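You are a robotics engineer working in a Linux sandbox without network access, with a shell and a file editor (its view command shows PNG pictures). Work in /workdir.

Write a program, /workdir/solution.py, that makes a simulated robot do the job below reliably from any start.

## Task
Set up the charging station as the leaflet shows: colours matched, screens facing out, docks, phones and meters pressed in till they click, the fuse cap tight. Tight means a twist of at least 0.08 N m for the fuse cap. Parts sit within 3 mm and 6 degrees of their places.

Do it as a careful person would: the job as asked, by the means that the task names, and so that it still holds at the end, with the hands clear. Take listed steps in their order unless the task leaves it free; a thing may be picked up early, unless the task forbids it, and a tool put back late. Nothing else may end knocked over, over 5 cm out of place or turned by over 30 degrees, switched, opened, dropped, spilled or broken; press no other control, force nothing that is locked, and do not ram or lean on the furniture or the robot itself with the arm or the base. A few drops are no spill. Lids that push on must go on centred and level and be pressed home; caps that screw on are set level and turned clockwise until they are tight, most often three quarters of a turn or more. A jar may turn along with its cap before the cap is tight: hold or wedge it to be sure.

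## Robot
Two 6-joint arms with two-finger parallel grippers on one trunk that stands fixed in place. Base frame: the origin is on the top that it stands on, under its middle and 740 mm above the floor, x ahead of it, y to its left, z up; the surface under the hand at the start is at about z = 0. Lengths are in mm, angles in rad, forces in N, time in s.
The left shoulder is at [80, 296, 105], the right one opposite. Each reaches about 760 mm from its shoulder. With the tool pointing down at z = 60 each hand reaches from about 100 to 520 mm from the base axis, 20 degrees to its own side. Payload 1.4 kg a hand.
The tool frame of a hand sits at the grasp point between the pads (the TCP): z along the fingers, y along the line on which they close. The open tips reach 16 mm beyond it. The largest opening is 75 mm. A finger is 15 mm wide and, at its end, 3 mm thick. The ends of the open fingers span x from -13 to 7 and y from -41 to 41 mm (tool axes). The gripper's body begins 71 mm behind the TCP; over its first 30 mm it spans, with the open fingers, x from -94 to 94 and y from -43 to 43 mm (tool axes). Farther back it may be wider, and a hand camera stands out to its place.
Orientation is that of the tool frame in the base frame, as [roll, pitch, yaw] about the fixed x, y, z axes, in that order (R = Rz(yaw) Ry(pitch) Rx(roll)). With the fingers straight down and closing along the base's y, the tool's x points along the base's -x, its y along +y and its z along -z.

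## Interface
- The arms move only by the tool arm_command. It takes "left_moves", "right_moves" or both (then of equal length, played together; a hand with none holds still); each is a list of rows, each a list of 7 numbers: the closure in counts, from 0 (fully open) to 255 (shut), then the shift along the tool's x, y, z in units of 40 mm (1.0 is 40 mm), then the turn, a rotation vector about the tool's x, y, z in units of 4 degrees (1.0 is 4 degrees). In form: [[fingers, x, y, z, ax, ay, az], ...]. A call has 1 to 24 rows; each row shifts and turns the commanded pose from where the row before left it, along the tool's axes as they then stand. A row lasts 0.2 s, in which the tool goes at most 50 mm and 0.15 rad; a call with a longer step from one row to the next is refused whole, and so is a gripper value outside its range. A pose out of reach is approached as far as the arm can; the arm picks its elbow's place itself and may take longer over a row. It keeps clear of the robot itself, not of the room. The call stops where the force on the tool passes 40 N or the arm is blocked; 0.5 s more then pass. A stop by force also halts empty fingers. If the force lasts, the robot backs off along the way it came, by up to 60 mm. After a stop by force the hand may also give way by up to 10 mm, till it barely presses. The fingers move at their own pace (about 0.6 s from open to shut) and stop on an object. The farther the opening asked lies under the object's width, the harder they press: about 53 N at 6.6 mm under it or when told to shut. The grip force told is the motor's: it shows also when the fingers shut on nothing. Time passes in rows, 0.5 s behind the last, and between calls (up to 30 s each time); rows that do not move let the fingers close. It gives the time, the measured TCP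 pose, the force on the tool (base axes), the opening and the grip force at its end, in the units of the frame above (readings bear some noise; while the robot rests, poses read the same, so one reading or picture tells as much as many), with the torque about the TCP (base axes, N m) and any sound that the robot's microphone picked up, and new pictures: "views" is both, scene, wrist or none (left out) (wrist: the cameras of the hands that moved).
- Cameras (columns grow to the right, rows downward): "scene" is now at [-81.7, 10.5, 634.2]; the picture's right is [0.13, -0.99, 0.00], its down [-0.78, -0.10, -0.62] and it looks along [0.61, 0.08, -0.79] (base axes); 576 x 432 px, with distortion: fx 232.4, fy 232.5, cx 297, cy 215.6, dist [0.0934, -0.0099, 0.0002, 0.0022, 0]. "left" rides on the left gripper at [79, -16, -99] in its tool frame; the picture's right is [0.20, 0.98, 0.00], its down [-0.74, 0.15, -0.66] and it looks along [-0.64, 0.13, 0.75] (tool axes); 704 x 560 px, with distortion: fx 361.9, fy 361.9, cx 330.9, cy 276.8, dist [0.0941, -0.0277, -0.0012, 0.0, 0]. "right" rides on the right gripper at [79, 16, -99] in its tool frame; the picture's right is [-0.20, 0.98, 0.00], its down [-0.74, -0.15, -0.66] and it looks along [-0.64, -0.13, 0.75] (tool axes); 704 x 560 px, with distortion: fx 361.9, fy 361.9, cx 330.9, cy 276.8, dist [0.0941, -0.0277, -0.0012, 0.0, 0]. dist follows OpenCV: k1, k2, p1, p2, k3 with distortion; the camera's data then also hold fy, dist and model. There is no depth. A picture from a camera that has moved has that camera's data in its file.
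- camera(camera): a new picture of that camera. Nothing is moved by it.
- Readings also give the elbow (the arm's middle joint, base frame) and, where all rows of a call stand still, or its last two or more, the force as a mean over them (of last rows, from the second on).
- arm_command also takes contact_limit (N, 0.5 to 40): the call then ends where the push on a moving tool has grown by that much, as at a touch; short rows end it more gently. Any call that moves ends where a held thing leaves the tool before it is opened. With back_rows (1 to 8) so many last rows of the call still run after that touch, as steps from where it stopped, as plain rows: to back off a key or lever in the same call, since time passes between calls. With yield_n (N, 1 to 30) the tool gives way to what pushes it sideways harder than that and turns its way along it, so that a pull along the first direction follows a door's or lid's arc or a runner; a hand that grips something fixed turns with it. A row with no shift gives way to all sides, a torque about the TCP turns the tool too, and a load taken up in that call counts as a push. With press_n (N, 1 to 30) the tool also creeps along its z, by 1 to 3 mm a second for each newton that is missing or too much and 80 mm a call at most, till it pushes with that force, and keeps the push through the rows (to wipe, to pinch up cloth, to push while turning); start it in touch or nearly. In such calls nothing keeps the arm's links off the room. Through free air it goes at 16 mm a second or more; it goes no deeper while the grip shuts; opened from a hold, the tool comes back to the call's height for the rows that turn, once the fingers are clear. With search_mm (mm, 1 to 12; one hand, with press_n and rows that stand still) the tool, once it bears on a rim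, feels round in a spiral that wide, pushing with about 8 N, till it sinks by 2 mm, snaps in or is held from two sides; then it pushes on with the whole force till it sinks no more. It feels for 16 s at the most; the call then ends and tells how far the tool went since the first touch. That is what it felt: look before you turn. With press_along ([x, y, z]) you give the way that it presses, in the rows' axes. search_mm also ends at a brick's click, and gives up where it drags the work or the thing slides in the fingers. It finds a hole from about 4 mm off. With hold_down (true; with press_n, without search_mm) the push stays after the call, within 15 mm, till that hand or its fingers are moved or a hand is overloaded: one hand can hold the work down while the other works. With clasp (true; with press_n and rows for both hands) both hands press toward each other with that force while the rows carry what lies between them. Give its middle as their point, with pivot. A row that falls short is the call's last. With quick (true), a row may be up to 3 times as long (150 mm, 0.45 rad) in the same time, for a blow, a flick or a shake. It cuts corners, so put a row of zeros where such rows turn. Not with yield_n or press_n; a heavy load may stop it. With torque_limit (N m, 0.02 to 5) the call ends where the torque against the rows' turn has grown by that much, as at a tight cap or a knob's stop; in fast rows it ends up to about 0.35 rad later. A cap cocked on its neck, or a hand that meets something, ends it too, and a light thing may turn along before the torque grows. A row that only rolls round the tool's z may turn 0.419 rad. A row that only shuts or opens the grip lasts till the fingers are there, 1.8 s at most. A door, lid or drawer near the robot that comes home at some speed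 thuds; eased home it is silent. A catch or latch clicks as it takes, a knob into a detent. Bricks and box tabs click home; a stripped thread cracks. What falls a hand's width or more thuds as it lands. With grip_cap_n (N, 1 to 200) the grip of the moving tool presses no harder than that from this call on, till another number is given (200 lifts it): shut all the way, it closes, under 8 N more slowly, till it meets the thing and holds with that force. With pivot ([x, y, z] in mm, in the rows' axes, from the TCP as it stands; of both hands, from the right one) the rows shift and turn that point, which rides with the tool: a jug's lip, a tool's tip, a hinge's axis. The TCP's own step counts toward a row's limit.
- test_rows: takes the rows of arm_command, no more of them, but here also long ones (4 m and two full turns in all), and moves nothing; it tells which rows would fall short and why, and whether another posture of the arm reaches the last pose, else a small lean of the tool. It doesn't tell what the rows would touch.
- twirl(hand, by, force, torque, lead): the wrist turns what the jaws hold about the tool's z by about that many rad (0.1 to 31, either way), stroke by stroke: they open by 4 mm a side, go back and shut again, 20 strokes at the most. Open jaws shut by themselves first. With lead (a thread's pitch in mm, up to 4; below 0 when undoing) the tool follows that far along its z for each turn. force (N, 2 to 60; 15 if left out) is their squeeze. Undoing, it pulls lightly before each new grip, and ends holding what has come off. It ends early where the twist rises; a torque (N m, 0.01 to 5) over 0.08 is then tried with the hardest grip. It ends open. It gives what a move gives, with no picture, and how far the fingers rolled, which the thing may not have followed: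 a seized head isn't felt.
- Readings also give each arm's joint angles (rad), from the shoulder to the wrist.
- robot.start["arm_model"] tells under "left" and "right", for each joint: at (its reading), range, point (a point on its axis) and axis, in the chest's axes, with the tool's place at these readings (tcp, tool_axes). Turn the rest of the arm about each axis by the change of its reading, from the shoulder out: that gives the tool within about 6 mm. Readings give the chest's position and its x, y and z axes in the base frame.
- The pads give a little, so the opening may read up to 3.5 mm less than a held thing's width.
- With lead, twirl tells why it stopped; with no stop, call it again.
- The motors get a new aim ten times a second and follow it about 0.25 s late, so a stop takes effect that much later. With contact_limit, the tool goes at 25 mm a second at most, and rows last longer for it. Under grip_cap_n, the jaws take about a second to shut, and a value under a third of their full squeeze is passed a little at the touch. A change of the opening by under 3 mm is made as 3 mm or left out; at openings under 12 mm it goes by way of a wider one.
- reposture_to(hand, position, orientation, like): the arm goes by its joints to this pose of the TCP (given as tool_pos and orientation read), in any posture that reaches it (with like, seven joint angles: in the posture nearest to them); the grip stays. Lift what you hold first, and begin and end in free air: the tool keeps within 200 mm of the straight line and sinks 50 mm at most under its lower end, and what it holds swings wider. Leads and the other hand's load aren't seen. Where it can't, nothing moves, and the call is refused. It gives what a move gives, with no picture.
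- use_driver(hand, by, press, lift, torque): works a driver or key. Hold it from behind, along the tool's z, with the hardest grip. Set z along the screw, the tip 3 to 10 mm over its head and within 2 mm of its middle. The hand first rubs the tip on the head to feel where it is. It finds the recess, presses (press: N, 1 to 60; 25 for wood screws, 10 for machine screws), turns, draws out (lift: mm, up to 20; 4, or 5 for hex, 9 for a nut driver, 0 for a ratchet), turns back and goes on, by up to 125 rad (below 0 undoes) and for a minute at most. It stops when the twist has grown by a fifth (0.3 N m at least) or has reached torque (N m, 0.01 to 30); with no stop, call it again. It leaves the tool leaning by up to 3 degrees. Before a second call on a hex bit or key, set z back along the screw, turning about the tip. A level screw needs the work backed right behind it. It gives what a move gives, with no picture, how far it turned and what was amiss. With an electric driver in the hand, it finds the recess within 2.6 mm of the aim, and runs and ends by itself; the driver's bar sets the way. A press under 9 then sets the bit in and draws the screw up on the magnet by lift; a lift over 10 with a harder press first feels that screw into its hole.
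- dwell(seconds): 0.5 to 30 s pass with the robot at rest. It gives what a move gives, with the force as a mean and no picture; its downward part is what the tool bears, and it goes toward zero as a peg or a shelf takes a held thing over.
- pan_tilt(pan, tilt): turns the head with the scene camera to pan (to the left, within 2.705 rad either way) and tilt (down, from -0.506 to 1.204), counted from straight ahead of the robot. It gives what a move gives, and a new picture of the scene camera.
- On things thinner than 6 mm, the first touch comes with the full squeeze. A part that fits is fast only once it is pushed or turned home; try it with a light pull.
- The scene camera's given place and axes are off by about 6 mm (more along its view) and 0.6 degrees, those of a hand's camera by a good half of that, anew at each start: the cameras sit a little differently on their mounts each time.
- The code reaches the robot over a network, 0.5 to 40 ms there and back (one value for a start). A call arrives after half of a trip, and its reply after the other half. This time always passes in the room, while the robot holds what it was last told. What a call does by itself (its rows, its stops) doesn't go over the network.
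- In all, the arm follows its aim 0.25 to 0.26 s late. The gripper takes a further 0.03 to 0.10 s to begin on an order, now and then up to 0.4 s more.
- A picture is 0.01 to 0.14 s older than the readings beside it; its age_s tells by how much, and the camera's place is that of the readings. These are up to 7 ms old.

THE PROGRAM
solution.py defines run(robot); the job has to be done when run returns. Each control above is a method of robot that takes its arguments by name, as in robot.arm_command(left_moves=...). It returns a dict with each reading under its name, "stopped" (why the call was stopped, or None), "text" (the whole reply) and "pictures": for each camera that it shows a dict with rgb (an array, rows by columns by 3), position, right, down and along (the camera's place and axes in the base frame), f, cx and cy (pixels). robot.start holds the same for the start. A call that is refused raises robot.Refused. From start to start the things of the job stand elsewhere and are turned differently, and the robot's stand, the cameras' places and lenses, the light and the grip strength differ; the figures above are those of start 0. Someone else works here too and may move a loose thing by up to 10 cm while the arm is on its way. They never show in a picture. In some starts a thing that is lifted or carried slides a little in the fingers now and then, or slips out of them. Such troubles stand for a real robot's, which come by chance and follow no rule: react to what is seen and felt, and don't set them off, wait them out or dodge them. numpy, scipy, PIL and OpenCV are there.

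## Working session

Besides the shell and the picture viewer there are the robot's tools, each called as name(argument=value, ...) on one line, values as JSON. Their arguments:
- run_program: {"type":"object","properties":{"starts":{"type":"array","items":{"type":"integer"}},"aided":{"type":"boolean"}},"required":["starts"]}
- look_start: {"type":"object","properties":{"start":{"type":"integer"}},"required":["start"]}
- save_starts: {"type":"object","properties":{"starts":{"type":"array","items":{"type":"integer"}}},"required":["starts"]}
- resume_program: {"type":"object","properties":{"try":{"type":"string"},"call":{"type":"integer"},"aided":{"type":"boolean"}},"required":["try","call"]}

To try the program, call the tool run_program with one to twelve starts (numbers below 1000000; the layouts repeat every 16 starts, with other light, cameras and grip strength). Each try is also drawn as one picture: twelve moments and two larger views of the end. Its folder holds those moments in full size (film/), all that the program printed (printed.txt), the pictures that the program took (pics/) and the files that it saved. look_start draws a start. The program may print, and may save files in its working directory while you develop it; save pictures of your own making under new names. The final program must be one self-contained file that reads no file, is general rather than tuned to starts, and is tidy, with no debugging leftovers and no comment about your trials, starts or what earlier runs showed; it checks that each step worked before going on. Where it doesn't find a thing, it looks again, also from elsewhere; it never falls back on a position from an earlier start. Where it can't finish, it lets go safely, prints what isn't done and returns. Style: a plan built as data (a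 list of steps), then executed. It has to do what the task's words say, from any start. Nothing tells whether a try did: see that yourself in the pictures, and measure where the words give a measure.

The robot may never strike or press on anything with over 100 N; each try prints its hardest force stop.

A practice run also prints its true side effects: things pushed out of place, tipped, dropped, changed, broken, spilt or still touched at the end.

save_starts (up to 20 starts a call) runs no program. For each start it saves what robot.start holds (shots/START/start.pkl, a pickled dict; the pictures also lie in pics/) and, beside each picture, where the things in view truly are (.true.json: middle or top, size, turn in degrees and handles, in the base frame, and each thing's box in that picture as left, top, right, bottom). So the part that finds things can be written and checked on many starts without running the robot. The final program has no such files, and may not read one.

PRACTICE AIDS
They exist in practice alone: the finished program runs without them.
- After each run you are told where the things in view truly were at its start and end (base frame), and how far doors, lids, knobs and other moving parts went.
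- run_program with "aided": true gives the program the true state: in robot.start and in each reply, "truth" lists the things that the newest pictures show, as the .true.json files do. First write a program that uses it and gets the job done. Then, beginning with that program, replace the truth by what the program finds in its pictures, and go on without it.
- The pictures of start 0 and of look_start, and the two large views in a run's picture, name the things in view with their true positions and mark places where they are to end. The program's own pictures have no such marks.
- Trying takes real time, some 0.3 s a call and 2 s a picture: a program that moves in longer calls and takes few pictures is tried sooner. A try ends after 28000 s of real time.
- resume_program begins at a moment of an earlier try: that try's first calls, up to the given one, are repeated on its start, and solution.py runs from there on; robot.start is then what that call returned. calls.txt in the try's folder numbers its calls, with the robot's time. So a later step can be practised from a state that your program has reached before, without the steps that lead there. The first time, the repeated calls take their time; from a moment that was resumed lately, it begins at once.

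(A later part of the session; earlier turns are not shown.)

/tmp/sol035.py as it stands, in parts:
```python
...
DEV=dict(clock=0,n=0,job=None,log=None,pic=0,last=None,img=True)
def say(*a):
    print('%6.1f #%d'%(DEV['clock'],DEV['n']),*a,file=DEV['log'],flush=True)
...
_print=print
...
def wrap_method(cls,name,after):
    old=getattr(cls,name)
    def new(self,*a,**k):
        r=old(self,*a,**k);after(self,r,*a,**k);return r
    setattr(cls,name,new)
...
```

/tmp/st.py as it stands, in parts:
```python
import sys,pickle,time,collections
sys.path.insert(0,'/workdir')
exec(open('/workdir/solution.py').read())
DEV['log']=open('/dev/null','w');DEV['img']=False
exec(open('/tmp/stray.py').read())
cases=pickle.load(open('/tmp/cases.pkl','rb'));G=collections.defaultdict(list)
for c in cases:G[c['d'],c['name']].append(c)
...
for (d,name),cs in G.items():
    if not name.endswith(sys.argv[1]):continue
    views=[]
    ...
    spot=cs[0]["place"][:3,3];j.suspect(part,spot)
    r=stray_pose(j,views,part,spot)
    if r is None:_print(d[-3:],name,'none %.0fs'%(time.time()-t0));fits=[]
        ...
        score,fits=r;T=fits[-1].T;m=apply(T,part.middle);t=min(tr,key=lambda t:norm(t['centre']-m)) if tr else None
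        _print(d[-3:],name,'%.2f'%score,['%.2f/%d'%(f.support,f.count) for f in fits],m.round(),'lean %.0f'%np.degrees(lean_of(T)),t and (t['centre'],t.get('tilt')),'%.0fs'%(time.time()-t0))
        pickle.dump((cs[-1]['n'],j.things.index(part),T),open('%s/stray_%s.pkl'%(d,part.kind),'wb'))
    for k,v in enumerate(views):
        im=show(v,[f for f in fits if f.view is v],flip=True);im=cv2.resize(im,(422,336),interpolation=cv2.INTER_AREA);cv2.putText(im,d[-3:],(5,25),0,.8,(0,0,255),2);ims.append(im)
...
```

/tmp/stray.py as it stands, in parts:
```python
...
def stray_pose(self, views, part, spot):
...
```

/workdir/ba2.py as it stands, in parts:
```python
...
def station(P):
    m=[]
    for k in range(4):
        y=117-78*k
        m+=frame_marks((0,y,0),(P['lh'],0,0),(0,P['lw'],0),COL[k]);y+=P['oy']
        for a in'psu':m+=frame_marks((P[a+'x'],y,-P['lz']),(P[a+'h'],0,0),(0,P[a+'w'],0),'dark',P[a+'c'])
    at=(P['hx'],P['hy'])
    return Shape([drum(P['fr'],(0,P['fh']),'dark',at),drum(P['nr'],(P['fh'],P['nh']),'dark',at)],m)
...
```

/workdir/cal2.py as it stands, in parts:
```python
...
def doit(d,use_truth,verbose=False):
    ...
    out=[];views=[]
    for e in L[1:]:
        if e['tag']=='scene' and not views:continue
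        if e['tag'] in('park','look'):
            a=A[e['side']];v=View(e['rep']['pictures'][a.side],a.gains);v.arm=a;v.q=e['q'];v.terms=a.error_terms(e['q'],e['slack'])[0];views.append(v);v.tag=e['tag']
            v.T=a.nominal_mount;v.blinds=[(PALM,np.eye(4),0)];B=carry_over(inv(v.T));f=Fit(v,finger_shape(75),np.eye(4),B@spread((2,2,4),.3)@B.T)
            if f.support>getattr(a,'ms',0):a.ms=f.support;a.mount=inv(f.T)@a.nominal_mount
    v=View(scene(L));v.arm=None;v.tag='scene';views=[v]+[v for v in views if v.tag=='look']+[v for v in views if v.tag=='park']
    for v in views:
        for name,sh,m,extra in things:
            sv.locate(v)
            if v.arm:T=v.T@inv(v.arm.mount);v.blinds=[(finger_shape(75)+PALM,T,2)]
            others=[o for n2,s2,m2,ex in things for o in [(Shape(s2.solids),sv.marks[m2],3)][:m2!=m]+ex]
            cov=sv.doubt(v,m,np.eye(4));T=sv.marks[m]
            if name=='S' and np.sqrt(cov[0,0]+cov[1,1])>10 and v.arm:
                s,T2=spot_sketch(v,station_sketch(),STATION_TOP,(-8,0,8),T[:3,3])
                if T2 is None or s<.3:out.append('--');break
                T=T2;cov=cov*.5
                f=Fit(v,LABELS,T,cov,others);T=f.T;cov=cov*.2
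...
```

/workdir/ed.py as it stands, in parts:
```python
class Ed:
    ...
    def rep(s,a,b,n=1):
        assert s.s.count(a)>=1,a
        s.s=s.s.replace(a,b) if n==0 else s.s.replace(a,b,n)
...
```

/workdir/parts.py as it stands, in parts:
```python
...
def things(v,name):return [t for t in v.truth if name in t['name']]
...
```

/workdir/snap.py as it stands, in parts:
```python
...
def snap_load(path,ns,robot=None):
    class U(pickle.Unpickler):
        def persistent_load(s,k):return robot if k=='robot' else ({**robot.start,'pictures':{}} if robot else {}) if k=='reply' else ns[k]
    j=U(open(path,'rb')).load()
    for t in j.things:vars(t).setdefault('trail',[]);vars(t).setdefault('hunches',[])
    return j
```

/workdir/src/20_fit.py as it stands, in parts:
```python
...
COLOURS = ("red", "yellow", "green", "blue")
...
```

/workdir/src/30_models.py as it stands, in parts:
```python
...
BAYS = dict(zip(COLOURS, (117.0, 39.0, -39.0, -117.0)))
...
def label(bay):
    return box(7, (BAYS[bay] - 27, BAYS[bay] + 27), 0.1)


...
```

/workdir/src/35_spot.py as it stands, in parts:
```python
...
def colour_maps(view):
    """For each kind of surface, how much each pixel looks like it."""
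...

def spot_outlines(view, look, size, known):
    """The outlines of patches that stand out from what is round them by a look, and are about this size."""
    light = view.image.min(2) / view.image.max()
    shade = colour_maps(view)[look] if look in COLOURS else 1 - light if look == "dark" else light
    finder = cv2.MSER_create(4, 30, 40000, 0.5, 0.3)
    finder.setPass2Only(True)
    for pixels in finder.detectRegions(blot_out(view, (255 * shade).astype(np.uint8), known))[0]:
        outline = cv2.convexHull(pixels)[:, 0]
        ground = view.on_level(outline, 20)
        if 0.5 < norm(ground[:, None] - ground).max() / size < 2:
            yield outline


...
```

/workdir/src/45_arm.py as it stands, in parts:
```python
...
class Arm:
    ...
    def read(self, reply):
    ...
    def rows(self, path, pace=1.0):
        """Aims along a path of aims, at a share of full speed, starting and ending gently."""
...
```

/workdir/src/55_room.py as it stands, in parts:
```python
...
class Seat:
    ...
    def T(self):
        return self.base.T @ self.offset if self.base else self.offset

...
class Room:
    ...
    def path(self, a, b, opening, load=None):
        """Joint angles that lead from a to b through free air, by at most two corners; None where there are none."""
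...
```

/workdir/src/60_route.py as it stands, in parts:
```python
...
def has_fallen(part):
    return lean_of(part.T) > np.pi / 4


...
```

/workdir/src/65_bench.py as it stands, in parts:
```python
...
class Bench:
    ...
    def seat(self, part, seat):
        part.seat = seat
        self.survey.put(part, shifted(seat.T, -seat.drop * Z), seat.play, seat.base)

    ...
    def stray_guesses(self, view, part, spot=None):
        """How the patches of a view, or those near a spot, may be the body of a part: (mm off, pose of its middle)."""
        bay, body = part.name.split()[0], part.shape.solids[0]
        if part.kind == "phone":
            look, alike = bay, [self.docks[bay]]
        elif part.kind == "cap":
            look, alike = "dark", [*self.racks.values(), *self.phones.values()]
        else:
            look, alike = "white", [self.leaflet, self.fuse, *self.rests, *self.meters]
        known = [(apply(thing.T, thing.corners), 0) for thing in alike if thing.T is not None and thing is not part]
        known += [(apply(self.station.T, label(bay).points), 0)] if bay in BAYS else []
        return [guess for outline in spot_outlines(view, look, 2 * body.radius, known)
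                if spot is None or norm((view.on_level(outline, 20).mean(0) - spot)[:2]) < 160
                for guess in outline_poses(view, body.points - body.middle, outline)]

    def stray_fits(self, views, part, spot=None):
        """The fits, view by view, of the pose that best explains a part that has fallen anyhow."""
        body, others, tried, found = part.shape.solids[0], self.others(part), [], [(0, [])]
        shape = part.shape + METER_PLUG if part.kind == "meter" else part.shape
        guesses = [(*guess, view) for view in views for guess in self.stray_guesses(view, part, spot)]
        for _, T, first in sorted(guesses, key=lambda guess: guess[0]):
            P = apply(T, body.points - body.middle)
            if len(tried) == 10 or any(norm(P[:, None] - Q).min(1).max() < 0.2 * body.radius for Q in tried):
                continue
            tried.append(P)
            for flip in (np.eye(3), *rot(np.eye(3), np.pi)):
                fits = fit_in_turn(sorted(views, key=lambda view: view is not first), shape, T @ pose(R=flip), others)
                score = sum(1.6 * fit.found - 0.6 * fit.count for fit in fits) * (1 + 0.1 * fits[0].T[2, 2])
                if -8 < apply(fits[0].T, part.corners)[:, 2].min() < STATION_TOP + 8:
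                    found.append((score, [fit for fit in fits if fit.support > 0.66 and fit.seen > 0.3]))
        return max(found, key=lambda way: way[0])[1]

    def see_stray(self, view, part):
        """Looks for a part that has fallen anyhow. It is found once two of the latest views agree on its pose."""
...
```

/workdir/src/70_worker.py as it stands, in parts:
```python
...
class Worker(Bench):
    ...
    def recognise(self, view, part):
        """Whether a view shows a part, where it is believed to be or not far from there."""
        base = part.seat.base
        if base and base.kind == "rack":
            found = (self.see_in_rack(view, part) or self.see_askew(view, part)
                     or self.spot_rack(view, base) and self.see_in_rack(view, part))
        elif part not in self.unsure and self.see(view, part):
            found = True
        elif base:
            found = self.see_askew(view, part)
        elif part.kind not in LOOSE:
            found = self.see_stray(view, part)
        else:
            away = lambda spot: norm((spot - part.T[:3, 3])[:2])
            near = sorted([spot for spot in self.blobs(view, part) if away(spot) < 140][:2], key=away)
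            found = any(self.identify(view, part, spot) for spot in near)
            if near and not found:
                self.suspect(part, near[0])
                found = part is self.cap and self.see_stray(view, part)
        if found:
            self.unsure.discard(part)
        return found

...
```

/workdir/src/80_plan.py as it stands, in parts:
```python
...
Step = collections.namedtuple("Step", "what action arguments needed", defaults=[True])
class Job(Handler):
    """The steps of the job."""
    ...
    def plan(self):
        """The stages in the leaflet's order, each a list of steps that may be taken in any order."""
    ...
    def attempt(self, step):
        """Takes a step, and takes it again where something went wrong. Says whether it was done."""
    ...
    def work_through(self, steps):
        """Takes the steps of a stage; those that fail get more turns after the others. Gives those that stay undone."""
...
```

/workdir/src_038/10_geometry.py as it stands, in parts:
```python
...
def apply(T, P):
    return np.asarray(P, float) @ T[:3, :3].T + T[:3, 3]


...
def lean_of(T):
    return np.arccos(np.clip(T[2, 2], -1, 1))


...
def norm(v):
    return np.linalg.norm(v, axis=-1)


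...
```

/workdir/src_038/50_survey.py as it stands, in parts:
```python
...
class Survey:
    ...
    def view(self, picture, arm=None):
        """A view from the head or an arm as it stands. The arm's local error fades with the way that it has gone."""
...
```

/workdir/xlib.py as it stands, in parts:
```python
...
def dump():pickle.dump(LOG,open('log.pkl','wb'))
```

```bash
cd /workdir && cat > /tmp/e.py <<'EOF'
import sys; sys.path.insert(0,'/workdir')
from ed import Ed
with Ed('60_route.py') as e:
    e.rep("    return lean_of(part.T) > np.pi / 4","    return part.T is not None and lean_of(part.T) > np.pi / 4")
EOF
python /tmp/e.py && python build.py && sed -i "s/'Grip')/'Grip','View')/; s/vars(t).setdefault('hunches',\[\])/vars(t).setdefault('hunches',[]);vars(t).setdefault('views',[])/" snap.py && python - <<'EOF'
s=open('/tmp/st.py').read()
s=s.replace("exec(open('/tmp/stray.py').read())\n","")
s=s.replace("r=stray_pose(j,views,part,spot)","r=j.stray_fits(views,part,spot);r=(0,r) if r else None")
s=s.replace("""        pickle.dump((cs[-1]['n'],j.things.index(part),T),open('%s/stray_%s.pkl'%(d,part.kind),'wb'))\n""","")
s=s.replace("'lean %.0f'%np.degrees(lean_of(T))","'up',T[2,:3].round(1)")
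open('/tmp/st.py','w').write(s)
EOF
(for k in phone rest ; do python /tmp/st.py $k 2>&1 | tail -12; done > /tmp/o1 & for k in meter fuse cap; do python /tmp/st.py $k 2>&1 | tail -12; done > /tmp/o2; wait); cat /tmp/o1 /tmp/o2
```

```text
2714 lines
165 green phone 0.00 ['1.00/99', '1.00/98', '0.98/125'] [401. -27.  41.] up [ 1. -0. -0.] ([402.0, -29.0, 41.0], 90) 11s
166 green phone 0.00 ['0.87/159'] [305. 262.  30.] up [0.9 0.  0.4] ([309.0, 260.0, 29.0], 69) 3s
167 green phone 0.00 ['0.67/267', '0.69/248'] [498. 329.  40.] up [-1.  -0.1 -0.1] ([495.0, 322.0, 40.0], 99) 9s
168 green phone 0.00 ['0.93/244', '0.67/276', '0.92/283'] [447. 326.   7.] up [-1.  0.  0.] ([446.0, 314.0, 7.0], 90) 11s
171 green phone 0.00 ['0.94/273', '0.72/217'] [511. 290.   7.] up [-1.  0.  0.] ([494.0, 302.0, 7.0], 90) 11s
172 green phone 0.00 ['0.99/337', '0.90/271', '0.88/342'] [378. 285.  59.] up [-0.1  0.9  0.5] ([393.0, 275.0, 58.0], 59) 11s
173 green phone none 4s
165 back rest 0.00 ['0.98/87', '0.97/67'] [ 418. -125.   45.] up [-1.   0.3 -0. ] ([419.0, -127.0, 44.0], 90) 5s
166 back rest 0.00 ['0.97/100', '0.96/76', '0.97/69'] [472. -56.  43.] up [1.  0.1 0.2] ([470.0, -57.0, 43.0], 102) 7s
167 back rest 0.00 ['1.00/76', '1.00/64', '0.97/80'] [504.  56.  35.] up [0.8 0.1 0.6] ([499.0, 48.0, 32.0], 125) 4s
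168 back rest 0.00 ['0.97/72', '0.95/56', '1.00/46'] [ 453. -160.    5.] up [1. 0. 0.] ([436.0, -168.0, 4.0], 90) 6s
170 back rest 0.00 ['0.98/106', '0.98/82', '0.97/105'] [ 486. -255.    4.] up [-1.  0. -0.] ([475.0, -258.0, 4.0], 90) 7s
171 back rest 0.00 ['0.88/72', '0.72/92'] [467.  87.  77.] up [ 0.8  0.  -0.6] ([517.0, 112.0, 4.0], 90) 4s
172 back rest 0.00 ['1.00/83', '1.00/84', '1.00/72'] [ 409. -224.   52.] up [0. 0. 1.] ([409.0, -230.0, 51.0], 0) 4s
173 back rest 0.00 ['0.71/77', '0.69/119'] [ 478. -144.   88.] up [ 0.4 -0.1 -0.9] ([516.0, -114.0, 4.0], 90) 6s
164 meter 0.00 ['0.93/150', '0.86/144', '0.89/140'] [410. 234.  42.] up [-1.  0. -0.] ([390.0, 240.0, 42.0], 90) 8s
165 meter none 4s
166 meter 0.00 ['0.93/69', '0.90/61', '0.94/65'] [319.  82.   4.] up [ 1. -0.  0.] ([320.0, 81.0, 8.0], 90) 7s
167 meter 0.00 ['0.94/33', '0.91/35', '0.80/46'] [320. 130.  10.] up [ 1. -0.  0.] ([315.0, 124.0, 8.0], 90) 7s
168 meter 0.00 ['0.94/177', '0.97/96', '0.81/158'] [301.  66.  21.] up [-0.7  0.4  0.5] ([291.0, 60.0, 22.0], 58) 7s
170 meter 0.00 ['0.80/59', '0.72/50'] [408.  22.  51.] up [ 0.7 -0.7 -0.2] ([397.0, 22.0, 48.0], 90) 6s
171 meter 0.00 ['0.98/164', '0.79/160', '0.96/166'] [333. -37.   7.] up [-1.  0. -0.] ([322.0, -29.0, 8.0], 90) 9s
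172 meter 0.00 ['0.81/166', '0.84/177', '0.74/163'] [329.  75.  12.] up [ 0. -1.  0.] ([337.0, 67.0, 14.0], 90) 9s
173 meter 0.00 ['1.00/141', '0.98/122', '0.97/151'] [ 334. -136.   16.] up [-1.   0.  -0.3] ([323.0, -141.0, 16.0], 105) 9s
164 fuse 0.00 ['0.85/48', '0.83/46', '0.67/46'] [ 362. -175.    4.] up [-0.9  0.2 -0.4] ([351.0, -174.0, 5.0], 90) 6s
165 fuse 0.00 ['0.93/46', '0.88/43', '0.91/44'] [ 362. -223.   16.] up [-0.1  0.1  1. ] ([361.0, -226.0, 18.0], 0) 4s
166 fuse 0.00 ['0.88/16'] [367. -62.  30.] up [-0.2 -0.6  0.7] ([296.0, -169.0, 18.0], 0) 4s
167 fuse 0.00 ['0.94/35', '0.95/55', '0.91/45'] [376. -11.  20.] up [0. 0. 1.] ([367.0, -9.0, 18.0], 0) 5s
168 fuse 0.00 ['1.00/36', '1.00/25', '0.95/21'] [ 303. -219.   31.] up [ 0.  -0.1  1. ] ([285.0, -225.0, 24.0], 0) 4s
170 fuse 0.00 ['0.87/23'] [ 429. -246.    2.] up [ 0.9 -0.4  0.2] ([419.0, -246.0, 5.0], 90) 4s
171 fuse 0.00 ['0.74/34'] [ 425. -138.   28.] up [-0.6  0.5 -0.6] ([385.0, -174.0, 18.0], 0) 3s
172 fuse 0.00 ['0.77/35', '0.69/32'] [423. -94.  42.] up [-0.  0.  1.] ([424.0, -98.0, 52.0], 0) 2s
173 fuse 0.00 ['0.67/52', '0.79/48', '0.88/25'] [ 366. -258.    4.] up [ 0.5 -0.9  0.2] ([351.0, -263.0, 5.0], 90) 6s
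164 fuse cap 0.00 ['0.90/51', '0.90/30', '1.00/40'] [ 186. -193.   12.] up [-0. -0.  1.] None 6s
165 fuse cap 0.00 ['1.00/44', '1.00/45', '0.94/48'] [ 432. -217.    9.] up [-0. -0.  1.] None 7s
166 fuse cap 0.00 ['1.00/48', '1.00/52', '1.00/25'] [ 303. -265.   10.] up [-0.  0.  1.] None 4s
170 fuse cap none 8s
171 fuse cap none 9s
172 fuse cap 0.00 ['0.91/45', '1.00/46', '0.96/49'] [325.  -3.  12.] up [ 0. -0.  1.] None 12s
173 fuse cap 0.00 ['1.00/50'] [ 355. -216.   12.] up [ 1.  -0.2 -0. ] None 10s
```

```bash
cd /workdir && sed -i 's/    if not name.endswith(sys.argv\[1\]):continue/    if not any(name.endswith(a.split(":")[0]) and d[-3:] in a.split(":")[-1] or name.endswith(a) for a in sys.argv[1:]):continue/' /tmp/st.py && python /tmp/st.py rest:171,173 cap:170,171 2>&1 | tail; python -c "
import cv2;i=cv2.imread('/workdir/v/a.png');cv2.imwrite('/workdir/v/a.png',cv2.resize(i,None,fx=.8,fy=.8,interpolation=cv2.INTER_AREA))"
```

```text
170 fuse cap none 8s
171 back rest 0.00 ['0.88/72', '0.72/92'] [467.  87.  77.] up [ 0.8  0.  -0.6] ([517.0, 112.0, 4.0], 90) 3s
171 fuse cap none 8s
173 back rest 0.00 ['0.71/77', '0.69/119'] [ 478. -144.   88.] up [ 0.4 -0.1 -0.9] ([516.0, -114.0, 4.0], 90) 5s
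```

View /workdir/v/a.png

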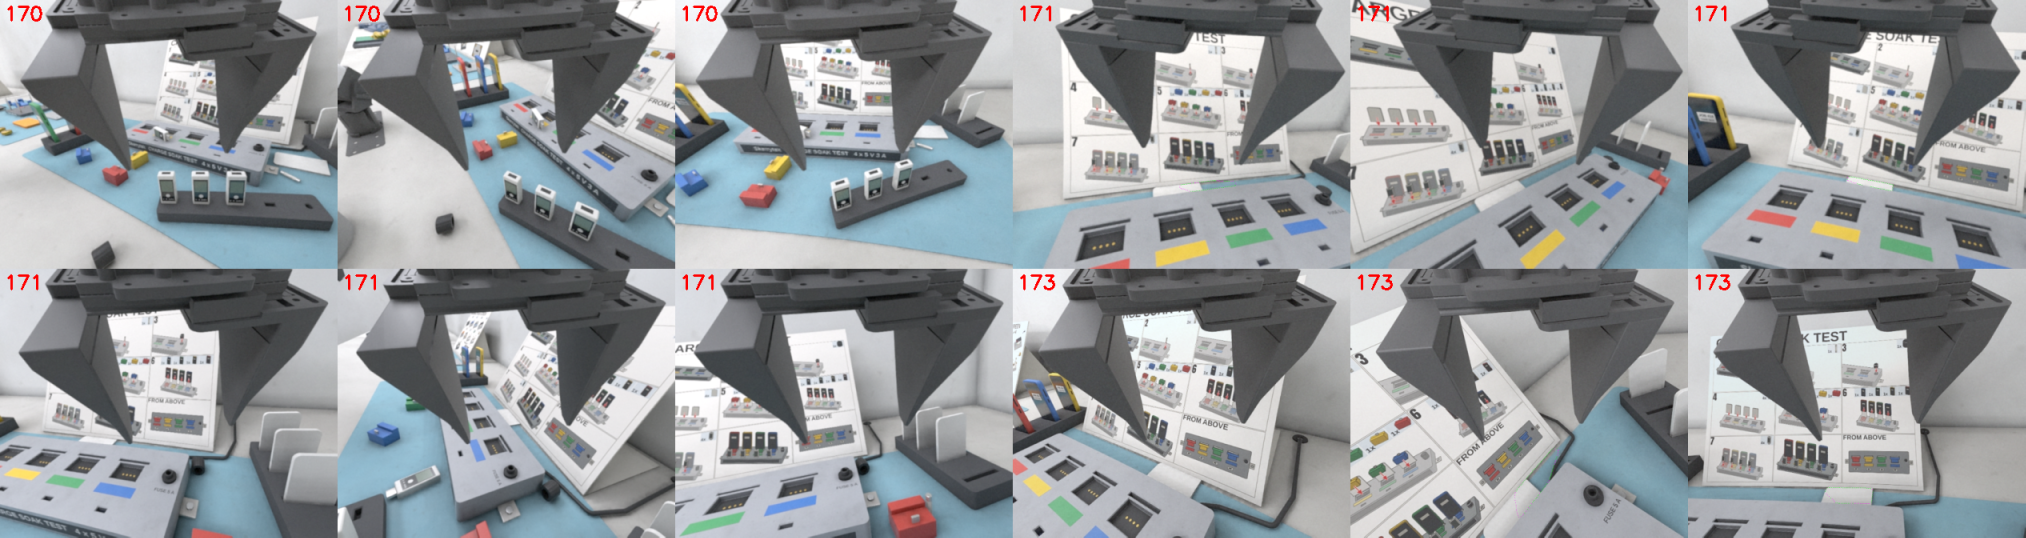

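```bash
cd /workdir && cat > /tmp/e.py <<'EOF'
import sys; sys.path.insert(0,'/workdir')
from ed import Ed
with Ed('65_bench.py') as e:
    e.rep("norm(P[:, None] - Q).min(1).max() < 0.2 * body.radius for","norm(P[:, None] - Q).min(1).max() < 4 + body.radius / 8 for")
EOF
python /tmp/e.py && python build.py && python /tmp/st.py cap:170,171,173 2>&1 | tail -3; cat > /tmp/q.py <<'EOF'
s=open('/tmp/st.py').read().replace("    r=j.stray_fits","""    for v in views:
        g=j.stray_guesses(v,part,spot)[::40];_print(spot.round(),[(round(o,2),T[:3,3].round()) for o,T in sorted(g,key=lambda g:g[0])[:5]],len(g))
    r=j.stray_fits""")
exec(s)
EOF
python /tmp/q.py cap:170,171 | sed 's/np.float64//g;s/array//g' | cut -c1-300
```

```text
2714 lines
170 fuse cap none 8s
171 fuse cap none 8s
173 fuse cap 0.00 ['1.00/50'] [ 355. -216.   12.] up [ 1.  -0.2 -0. ] None 10s
[ 252. -115.   88.] [((0.61), ([ 322., -120.,   13.])), ((0.65), ([ 315., -123.,   20.])), ((0.65), ([ 314., -124.,   21.])), ((0.7), ([ 321., -121.,   14.])), ((0.81), ([ 155., -105.,   56.]))] 58
[ 252. -115.   88.] [((0.48), ([169., -98.,  52.])), ((0.51), ([169., -94.,  45.])), ((0.52), ([ 170., -101.,   57.])), ((0.55), ([ 170., -102.,   57.])), ((0.58), ([ 170., -102.,   58.]))] 98
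[ 252. -115.   88.] [((2.21), ([289.,  -0.,  60.])), ((2.5), ([282.,  -5.,  68.])), ((3.41), ([213., -28., 106.])), ((3.75), ([217., -24.,  99.])), ((4.66), ([311., -82., -14.]))] 61
170 fuse cap none 15s
[ 457. -110.   63.] [((0.28), ([625., -91.,  12.])), ((0.59), ([474., -89.,  10.])), ((0.61), ([473., -90.,  10.])), ((0.65), ([473., -90.,  11.])), ((0.7), ([474., -89.,  10.]))] 92
[ 457. -110.   63.] [((0.49), ([464., -77.,  10.])), ((0.52), ([464., -77.,  10.])), ((0.57), ([464., -76.,   9.])), ((0.6), ([464., -77.,  10.])), ((0.62), ([464., -76.,  10.]))] 78
[ 457. -110.   63.] [((0.76), ([ 491., -101.,   10.])), ((0.79), ([ 493., -101.,    9.])), ((0.8), ([ 492., -100.,    9.])), ((0.8), ([ 490., -101.,   11.])), ((0.81), ([ 493., -101.,    9.]))] 96
171 fuse cap none 16s
```

```bash
cd /workdir && cat > /tmp/e.py <<'EOF'
import sys; sys.path.insert(0,'/workdir')
from ed import Ed
with Ed('65_bench.py') as e:
    e.cut('''        if part.kind == "phone":
            look, alike = bay''','''                if spot is None or norm''','''        alike = [self.docks[bay]] if bay in BAYS else [self.leaflet, self.fuse, *self.rests, *self.meters]
        known = [(apply(thing.T, thing.corners), 0) for thing in alike if thing.T is not None and thing is not part]
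        known += [(apply(self.station.T, label(bay).points), 0)] if bay in BAYS else []
        return [guess for outline in spot_outlines(view, bay, 2 * body.radius, known)
''')
with Ed('35_spot.py') as e:
    e.cut('''def spot_outlines''','''    finder = ''','''def spot_outlines(view, look, size, known):
    """The outlines of patches of about this size that stand out by one of the colours, or else by being light."""
    shade = colour_maps(view)[look] if look in COLOURS else view.image.min(2) / view.image.max()
''')
with Ed('70_worker.py') as e:
    e.rep('''                found = part is self.cap and self.see_stray(view, part)
''','')
EOF
python /tmp/e.py && python build.py && cat > exp.py <<'EOF'
class Dropper:
    def __init__(s,r,n):
        s.r=r;s.start=r.start;s.Refused=r.Refused;s.rng=np.random.default_rng(n);s.job=None;s.seen=[]
        s.when={k:int(s.rng.integers(0,4)) for k in ('rest','phone','meter')}
        if n%3==0:s.when['fuse']=0
    def __getattr__(s,name): return getattr(s.r,name)
    def arm_command(s,**k):
        side='left' if 'left_moves' in k else 'right';rows=k[side+'_moves']
        arm=s.job and s.job.arms[side=='right'];p=arm and arm.held
        if not(p and p.kind in s.when) or np.abs(np.array(rows)[:,1:4]).sum()*40<90:return s.r.arm_command(**k)
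        if p not in s.seen:s.seen.append(p)
        if sum(q.kind==p.kind for q in s.seen)<=s.when[p.kind]:return s.r.arm_command(**k)
        del s.when[p.kind]
        count=int(s.rng.integers(0,max(len(rows)-2,1)))
        cut=[list(r) for r in rows[:count+2]]
        for r in cut[count:]:r[0]=255*(1-min(arm.width+7,75)/75)
        s.r.arm_command(**{side+'_moves':cut[:24],'views':'none'})
        rep=s.r.arm_command(**{side+'_moves':[[255,0,0,0,0,0,0]],'views':'none'})
        return {**rep,'stopped':'left'}
def experiment(robot,n):
    robot=Dropper(robot,n)
    job=Job(robot);robot.job=job
    global print
    print=lambda *a,**k:_print(*a,**k) if k else say('TROUBLE',*a)
    job.attempt(Step("surveying the bench", job.survey_bench, ()))
    undone=[st.what for stage in job.plan() for st in job.work_through(stage)]
    print=_print;_print('undone',undone)
wrap_method(Bench,'see_stray',lambda j,r,v,p:say('STRAY',p.name,r,apply(p.T,p.middle),p.T[2,:3],p.seat.depth,[(t['centre'],t.get('tilt')) for t in DEV['last'].get('truth') or [] if p.name.split()[-1] in t['name'] and t.get('tilt',0)>8]))
EOF
```

```text
2707 lines
```

run_program(starts=[174,175,176,177,178,179,180,181], aided=true)

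```text
start 174: the program ran to its end; ended at 1397 s after 747 calls; force stops 0; side effects: none; picture: runs/039_start174/film.png
truly, at the start (base frame, mm): back rest middle [436.0, -155.0, 51.0], turned -64.0 degrees; back rest middle [476.0, -136.0, 51.0], turned -64.0 degrees; back rest middle [515.0, -116.0, 51.0], turned -64.0 degrees; back rest middle [555.0, -97.0, 51.0], turned -64.0 degrees; red dock middle [308.0, 533.0, 15.0], turned -25.0 degrees; red phone middle [459.0, 454.0, 70.0], turned -84.0 degrees; plug-in meter middle [264.0, 104.0, 41.0], turned -78.0 degrees; yellow dock middle [154.0, 453.0, 13.0], turned 73.0 degrees; yellow phone middle [562.0, 465.0, 70.0], turned -84.0 degrees; plug-in meter middle [274.0, 57.0, 41.0], turned -78.0 degrees; green dock middle [191.0, 24.0, 13.0], turned -52.0 degrees; green phone middle [407.0, 449.0, 70.0], turned -84.0 degrees; plug-in meter middle [284.0, 10.0, 41.0], turned -78.0 degrees; blue dock middle [256.0, 260.0, 15.0], turned -56.0 degrees; blue phone middle [510.0, 460.0, 70.0], turned -84.0 degrees; plug-in meter middle [293.0, -37.0, 41.0], turned -78.0 degrees
truly, at the end (base frame, mm): back rest middle [460.0, 310.0, 59.0], turned -90.0 degrees; back rest middle [500.0, -28.0, 4.0], turned -78.0 degrees; back rest middle [461.0, 154.0, 59.0], turned -90.0 degrees; back rest middle [459.0, 76.0, 59.0], turned -90.0 degrees; fuse middle [419.0, 0.0, 52.0], turned -53.0 degrees; red dock middle [440.0, 310.0, 41.0], turned -90.0 degrees; red phone middle [450.0, 310.0, 110.0], turned -90.0 degrees; plug-in meter middle [341.0, 338.0, 8.0], turned 165.0 degrees; yellow dock middle [440.0, 232.0, 41.0], turned -90.0 degrees; yellow phone middle [450.0, 232.0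, 110.0], turned -90.0 degrees; plug-in meter middle [384.0, 310.0, 57.0], turned -90.0 degrees; green dock middle [440.0, 154.0, 41.0], turned -90.0 degrees; green phone middle [450.0, 154.0, 110.0], turned -90.0 degrees; plug-in meter middle [384.0, 232.0, 57.0], turned -90.0 degrees; blue dock middle [440.0, 76.0, 41.0], turned -90.0 degrees; blue phone middle [450.0, 76.0, 110.0], turned -90.0 degrees
undone ['the fuse', 'the fuse cap', 'tightening the fuse cap', "the yellow bay's back rest", "the blue bay's meter"]
clock 1397 calls 747 cpu 253

start 175: the simulator could not run this start; take another

start 176: the program ran to its end; ended at 2079 s after 1314 calls; force stops 0; side effects: none; picture: runs/039_start176/film.png
truly, at the start (base frame, mm): back rest middle [362.0, -293.0, 51.0], turned -93.0 degrees; back rest middle [406.0, -296.0, 51.0], turned -93.0 degrees; back rest middle [450.0, -298.0, 51.0], turned -93.0 degrees; back rest middle [493.0, -300.0, 51.0], turned -93.0 degrees; red dock middle [384.0, -199.0, 15.0], turned -26.0 degrees; red phone middle [417.0, 358.0, 70.0], turned -116.0 degrees; plug-in meter middle [265.0, 40.0, 41.0], turned -94.0 degrees; yellow dock middle [280.0, 263.0, 15.0], turned 63.0 degrees; yellow phone middle [511.0, 312.0, 70.0], turned -116.0 degrees; plug-in meter middle [261.0, -8.0, 41.0], turned -94.0 degrees; green dock middle [298.0, 149.0, 15.0], turned -87.0 degrees; green phone middle [371.0, 381.0, 70.0], turned -116.0 degrees; plug-in meter middle [258.0, -56.0, 41.0], turned -94.0 degrees; blue dock middle [200.0, 181.0, 14.0], turned 139.0 degrees; blue phone middle [464.0, 335.0, 70.0], turned -116.0 degrees; plug-in meter middle [254.0, -104.0, 41.0], turned -94.0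 degrees
truly, at the end (base frame, mm): back rest middle [313.0, -207.0, 4.0], turned 155.0 degrees; back rest middle [460.0, 82.0, 59.0], turned -90.0 degrees; back rest middle [460.0, 4.0, 59.0], turned -90.0 degrees; back rest middle [460.0, -74.0, 59.0], turned -90.0 degrees; red dock middle [440.0, 160.0, 41.0], turned -90.0 degrees; red phone middle [450.0, 160.0, 110.0], turned -90.0 degrees; plug-in meter middle [384.0, -74.0, 57.0], turned -90.0 degrees; yellow dock middle [440.0, 82.0, 41.0], turned -89.0 degrees; yellow phone middle [450.0, 82.0, 110.0], turned -90.0 degrees; plug-in meter middle [384.0, 4.0, 57.0], turned -89.0 degrees; green dock middle [440.0, 4.0, 41.0], turned -90.0 degrees; green phone middle [450.0, 4.0, 110.0], turned -90.0 degrees; plug-in meter middle [384.0, 160.0, 57.0], turned -90.0 degrees; blue dock middle [207.0, 410.0, 15.0], turned -147.0 degrees; blue phone middle [464.0, 335.0, 70.0], turned -116.0 degrees; plug-in meter middle [384.0, 82.0, 57.0], turned -90.0 degrees
undone ["the red bay's back rest", 'the blue dock', 'the blue phone']
clock 2079 calls 1314 cpu 195

start 177: the program ran to its end; ended at 910 s after 510 calls; force stops 0; side effects: none; picture: runs/039_start177/film.png
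truly, at the start (base frame, mm): back rest middle [374.0, -277.0, 51.0], turned -103.0 degrees; back rest middle [417.0, -286.0, 51.0], turned -103.0 degrees; back rest middle [460.0, -296.0, 51.0], turned -103.0 degrees; back rest middle [503.0, -306.0, 51.0], turned -103.0 degrees; red dock middle [316.0, 146.0, 15.0], turned -64.0 degrees; red phone middle [418.0, 257.0, 70.0], turned -93.0 degrees; plug-in meter middle [290.0, -149.0, 41.0], turned -86.0 degrees; yellow dock middle [382.0, 362.0, 15.0], turned -93.0 degrees; yellow phone middle [522.0, 252.0, 70.0], turned -93.0 degrees; plug-in meter middle [293.0, -197.0, 41.0], turned -86.0 degrees; green dock middle [128.0, 36.0, 13.0], turned -55.0 degrees; green phone middle [366.0, 260.0, 70.0], turned -93.0 degrees; plug-in meter middle [296.0, -245.0, 41.0], turned -86.0 degrees; blue dock middle [210.0, 80.0, 15.0], turned -118.0 degrees; blue phone middle [470.0, 255.0, 70.0], turned -93.0 degrees; plug-in meter middle [299.0, -293.0, 41.0], turned -86.0 degrees
truly, at the end (base frame, mm): back rest middle [460.0, 110.0, 59.0], turned -90.0 degrees; back rest middle [443.0, -231.0, 17.0], turned -89.0 degrees; back rest middle [461.0, -46.0, 59.0], turned -90.0 degrees; fuse middle [346.0, -257.0, 5.0], turned 157.0 degrees; red dock middle [440.0, 110.0, 41.0], turned -90.0 degrees; red phone middle [450.0, -124.0, 110.0], turned 90.0 degrees; plug-in meter middle [384.0, 110.0, 57.0], turned -90.0 degrees; yellow dock middle [440.0, 32.0, 41.0], turned -90.0 degrees; yellow phone middle [450.0, 32.0, 110.0], turned -90.0 degrees; plug-in meter middle [384.0, -46.0, 57.0], turned -90.0 degrees; green dock middle [440.0, -46.0, 41.0], turned -89.0 degrees; green phone middle [450.0, -46.0, 110.0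], turned -89.0 degrees; plug-in meter middle [384.0, -124.0, 57.0], turned -90.0 degrees; blue dock middle [440.0, -124.0, 41.0], turned -90.0 degrees; blue phone middle [471.0, 255.0, 70.0], turned -93.0 degrees; plug-in meter middle [384.0, 32.0, 57.0], turned -90.0 degrees
undone ['the fuse', 'the fuse cap', 'tightening the fuse cap', "the blue bay's back rest", 'the red phone', 'the blue phone']
clock 910 calls 510 cpu 138

start 178: the program ran to its end; ended at 1391 s after 763 calls; force stops 0; side effects: none; picture: runs/039_start178/film.png
truly, at the start (base frame, mm): back rest middle [341.0, -222.0, 51.0], turned -105.0 degrees; back rest middle [384.0, -233.0, 51.0], turned -105.0 degrees; back rest middle [426.0, -244.0, 51.0], turned -105.0 degrees; back rest middle [469.0, -255.0, 51.0], turned -105.0 degrees; red dock middle [275.0, -136.0, 15.0], turned -139.0 degrees; red phone middle [432.0, 392.0, 70.0], turned -78.0 degrees; plug-in meter middle [167.0, -33.0, 41.0], turned -77.0 degrees; yellow dock middle [317.0, 302.0, 15.0], turned -75.0 degrees; yellow phone middle [533.0, 414.0, 70.0], turned -78.0 degrees; plug-in meter middle [178.0, -80.0, 41.0], turned -77.0 degrees; green dock middle [159.0, 158.0, 15.0], turned -7.0 degrees; green phone middle [381.0, 381.0, 70.0], turned -78.0 degrees; plug-in meter middle [189.0, -126.0, 41.0], turned -77.0 degrees; blue dock middle [99.0, 143.0, 13.0], turned 158.0 degrees; blue phone middle [482.0, 403.0, 70.0], turned -78.0 degrees; plug-in meter middle [200.0, -173.0, 41.0], turned -77.0 degrees
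truly, at the end (base frame, mm): back rest middle [427.0, -243.0, 51.0], turned -105.0 degrees; red dock middle [390.0, 210.0, 41.0], turned -90.0 degrees; red phone middle [400.0, 210.0, 110.0], turned -90.0 degrees; plug-in meter middle [334.0, -24.0, 57.0], turned -89.0 degrees; yellow dock middle [390.0, 132.0, 41.0], turned -90.0 degrees; yellow phone middle [400.0, 132.0, 110.0], turned -90.0 degrees; plug-in meter middle [334.0, 210.0, 57.0], turned -90.0 degrees; green dock middle [390.0, 54.0, 41.0], turned -90.0 degrees; green phone middle [400.0, 54.0, 110.0], turned -90.0 degrees; plug-in meter middle [334.0, 132.0, 57.0], turned -89.0 degrees; blue dock middle [390.0, -24.0, 41.0], turned -90.0 degrees; blue phone middle [400.0, -24.0, 110.0], turned -90.0 degrees; plug-in meter middle [334.0, 54.0, 57.0], turned -89.0 degrees; fuse cap middle [390.0, -88.0, 50.0], turned 53.0 degrees; meter holder middle [189.0, -126.0, 11.0], turned -76.0 degrees; back rest holder middle [405.0, -239.0, 14.0], turned -104.0 degrees
undone ["the blue bay's back rest"]
clock 1391 calls 763 cpu 149

start 179: the program ran to its end; ended at 3783 s after 2357 calls; force stops 0; side effects: none; picture: runs/039_start179/film.png
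truly, at the start (base frame, mm): back rest middle [375.0, -260.0, 51.0], turned -91.0 degrees; back rest middle [419.0, -261.0, 51.0], turned -91.0 degrees; back rest middle [463.0, -262.0, 51.0], turned -91.0 degrees; back rest middle [507.0, -262.0, 51.0], turned -91.0 degrees; red dock middle [200.0, 158.0, 14.0], turned -149.0 degrees; red phone middle [322.0, 382.0, 70.0], turned -73.0 degrees; plug-in meter middle [282.0, 2.0, 41.0], turned -81.0 degrees; yellow dock middle [212.0, 5.0, 15.0], turned 89.0 degrees; yellow phone middle [422.0, 414.0, 70.0], turned -73.0 degrees; plug-in meter middle [290.0, -45.0, 41.0], turned -81.0 degrees; green dock middle [511.0, 110.0, 15.0], turned 2.0 degrees; green phone middle [273.0, 367.0, 70.0], turned -73.0 degrees; plug-in meter middle [298.0, -93.0, 41.0], turned -81.0 degrees; blue dock middle [296.0, 140.0, 15.0], turned 0.0 degrees; blue phone middle [372.0, 398.0, 70.0], turned -73.0 degrees; plug-in meter middle [306.0, -140.0, 41.0], turned -81.0 degrees
truly, at the end (base frame, mm): back rest middle [460.0, 210.0, 59.0], turned -90.0 degrees; back rest middle [461.0, 132.0, 59.0], turned -90.0 degrees; back rest middle [459.0, 54.0, 59.0], turned -90.0 degrees; back rest middle [474.0, -50.0, 38.0], turned -110.0 degrees; red dock middle [440.0, 210.0, 41.0], turned -91.0 degrees; red phone middle [450.0, 210.0, 110.0], turned -90.0 degrees; plug-in meter middle [409.0, 220.0, 42.0], turned -21.0 degrees; yellow dock middle [440.0, 132.0, 41.0], turned -90.0 degrees; yellow phone middle [450.0, 132.0, 110.0], turned -90.0 degrees; plug-in meter middle [384.0, 210.0, 57.0], turned -89.0 degrees; green dock middle [440.0, 54.0, 41.0], turned -90.0 degrees; green phone middle [450.0, 54.0, 110.0], turned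 -90.0 degrees; plug-in meter middle [384.0, 132.0, 57.0], turned -90.0 degrees; blue dock middle [224.0, 147.0, 15.0], turned -31.0 degrees; blue phone middle [372.0, 398.0, 70.0], turned -73.0 degrees; plug-in meter middle [384.0, 54.0, 57.0], turned -90.0 degrees
undone ["the blue bay's back rest", 'the blue dock', 'the blue phone', "the blue bay's meter"]
clock 3783 calls 2357 cpu 367

start 180: the program ran to its end; ended at 1319 s after 721 calls; force stops 0; side effects: none; picture: runs/039_start180/film.png
truly, at the start (base frame, mm): back rest middle [422.0, -168.0, 51.0], turned -119.0 degrees; back rest middle [461.0, -189.0, 51.0], turned -119.0 degrees; back rest middle [499.0, -211.0, 51.0], turned -119.0 degrees; back rest middle [538.0, -232.0, 51.0], turned -119.0 degrees; red dock middle [248.0, 97.0, 15.0], turned 163.0 degrees; red phone middle [382.0, 363.0, 70.0], turned -83.0 degrees; plug-in meter middle [277.0, -7.0, 41.0], turned -88.0 degrees; yellow dock middle [618.0, 392.0, 13.0], turned -37.0 degrees; yellow phone middle [485.0, 377.0, 70.0], turned -83.0 degrees; plug-in meter middle [278.0, -55.0, 41.0], turned -88.0 degrees; green phone middle [331.0, 357.0, 70.0], turned -83.0 degrees; plug-in meter middle [280.0, -103.0, 41.0], turned -88.0 degrees; blue dock middle [346.0, -21.0, 15.0], turned 77.0 degrees; blue phone middle [434.0, 370.0, 70.0], turned -83.0 degrees; plug-in meter middle [282.0, -151.0, 41.0], turned -88.0 degrees; fuse cap middle [157.0, -201.0, 10.0], turned 108.0 degrees
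truly, at the end (base frame, mm): back rest middle [459.0, 260.0, 59.0], turned -90.0 degrees; back rest middle [460.0, 182.0, 59.0], turned -90.0 degrees; back rest middle [460.0, 104.0, 59.0], turned -90.0 degrees; back rest middle [460.0, 26.0, 59.0], turned -90.0 degrees; red dock middle [440.0, 260.0, 41.0], turned -90.0 degrees; red phone middle [450.0, 260.0, 110.0], turned -90.0 degrees; plug-in meter middle [384.0, 260.0, 57.0], turned -90.0 degrees; yellow dock middle [440.0, 182.0, 41.0], turned -90.0 degrees; yellow phone middle [486.0, 377.0, 70.0], turned -83.0 degrees; plug-in meter middle [384.0, 182.0, 57.0], turned -90.0 degrees; green dock middle [440.0, 104.0, 41.0], turned -90.0 degrees; green phone middle [450.0, 104.0, 110.0], turned -90.0 degrees; plug-in meter middle [384.0, 104.0, 57.0], turned -90.0 degrees; blue dock middle [440.0, 26.0, 41.0], turned -90.0 degrees; blue phone middle [450.0, 182.0, 110.0], turned 91.0 degrees; plug-in meter middle [384.0, 26.0, 57.0], turned -89.0 degrees
undone ['the blue phone', 'the yellow phone']
clock 1319 calls 721 cpu 143

start 181: the program ran to its end; ended at 1427 s after 771 calls; force stops 0; side effects: none; picture: runs/039_start181/film.png
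truly, at the start (base frame, mm): back rest middle [419.0, -289.0, 51.0], turned -88.0 degrees; back rest middle [463.0, -288.0, 51.0], turned -88.0 degrees; back rest middle [507.0, -286.0, 51.0], turned -88.0 degrees; back rest middle [551.0, -285.0, 51.0], turned -88.0 degrees; red dock middle [157.0, 0.0, 13.0], turned 86.0 degrees; red phone middle [431.0, 301.0, 70.0], turned -92.0 degrees; plug-in meter middle [319.0, -106.0, 41.0], turned -112.0 degrees; yellow dock middle [121.0, 197.0, 13.0], turned 54.0 degrees; yellow phone middle [535.0, 299.0, 70.0], turned -92.0 degrees; plug-in meter middle [301.0, -150.0, 41.0], turned -112.0 degrees; green dock middle [312.0, 180.0, 15.0], turned -134.0 degrees; green phone middle [379.0, 303.0, 70.0], turned -92.0 degrees; plug-in meter middle [282.0, -195.0, 41.0], turned -112.0 degrees; blue dock middle [243.0, 160.0, 15.0], turned -82.0 degrees; blue phone middle [483.0, 300.0, 70.0], turned -92.0 degrees; plug-in meter middle [264.0, -239.0, 41.0], turned -112.0 degrees
truly, at the end (base frame, mm): back rest middle [461.0, 82.0, 59.0], turned -90.0 degrees; back rest middle [460.0, 4.0, 59.0], turned 90.0 degrees; back rest middle [460.0, -74.0, 59.0], turned -90.0 degrees; red dock middle [440.0, 160.0, 41.0], turned -90.0 degrees; red phone middle [450.0, 160.0, 110.0], turned -90.0 degrees; plug-in meter middle [384.0, 160.0, 57.0], turned -89.0 degrees; yellow dock middle [440.0, 82.0, 41.0], turned -90.0 degrees; yellow phone middle [450.0, 82.0, 110.0], turned -90.0 degrees; plug-in meter middle [384.0, 82.0, 57.0], turned -90.0 degrees; green dock middle [440.0, 4.0, 41.0], turned -90.0 degrees; green phone middle [450.0, 4.0, 110.0], turned -89.0 degrees; plug-in meter middle [355.0, -130.0, 14.0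], turned 88.0 degrees; blue dock middle [440.0, -74.0, 41.0], turned -90.0 degrees; blue phone middle [450.0, -74.0, 110.0], turned -89.0 degrees; plug-in meter middle [384.0, 4.0, 57.0], turned -89.0 degrees; fuse cap middle [440.0, -138.0, 50.0], turned -69.0 degrees
undone ["the blue bay's meter"]
clock 1427 calls 771 cpu 222
```

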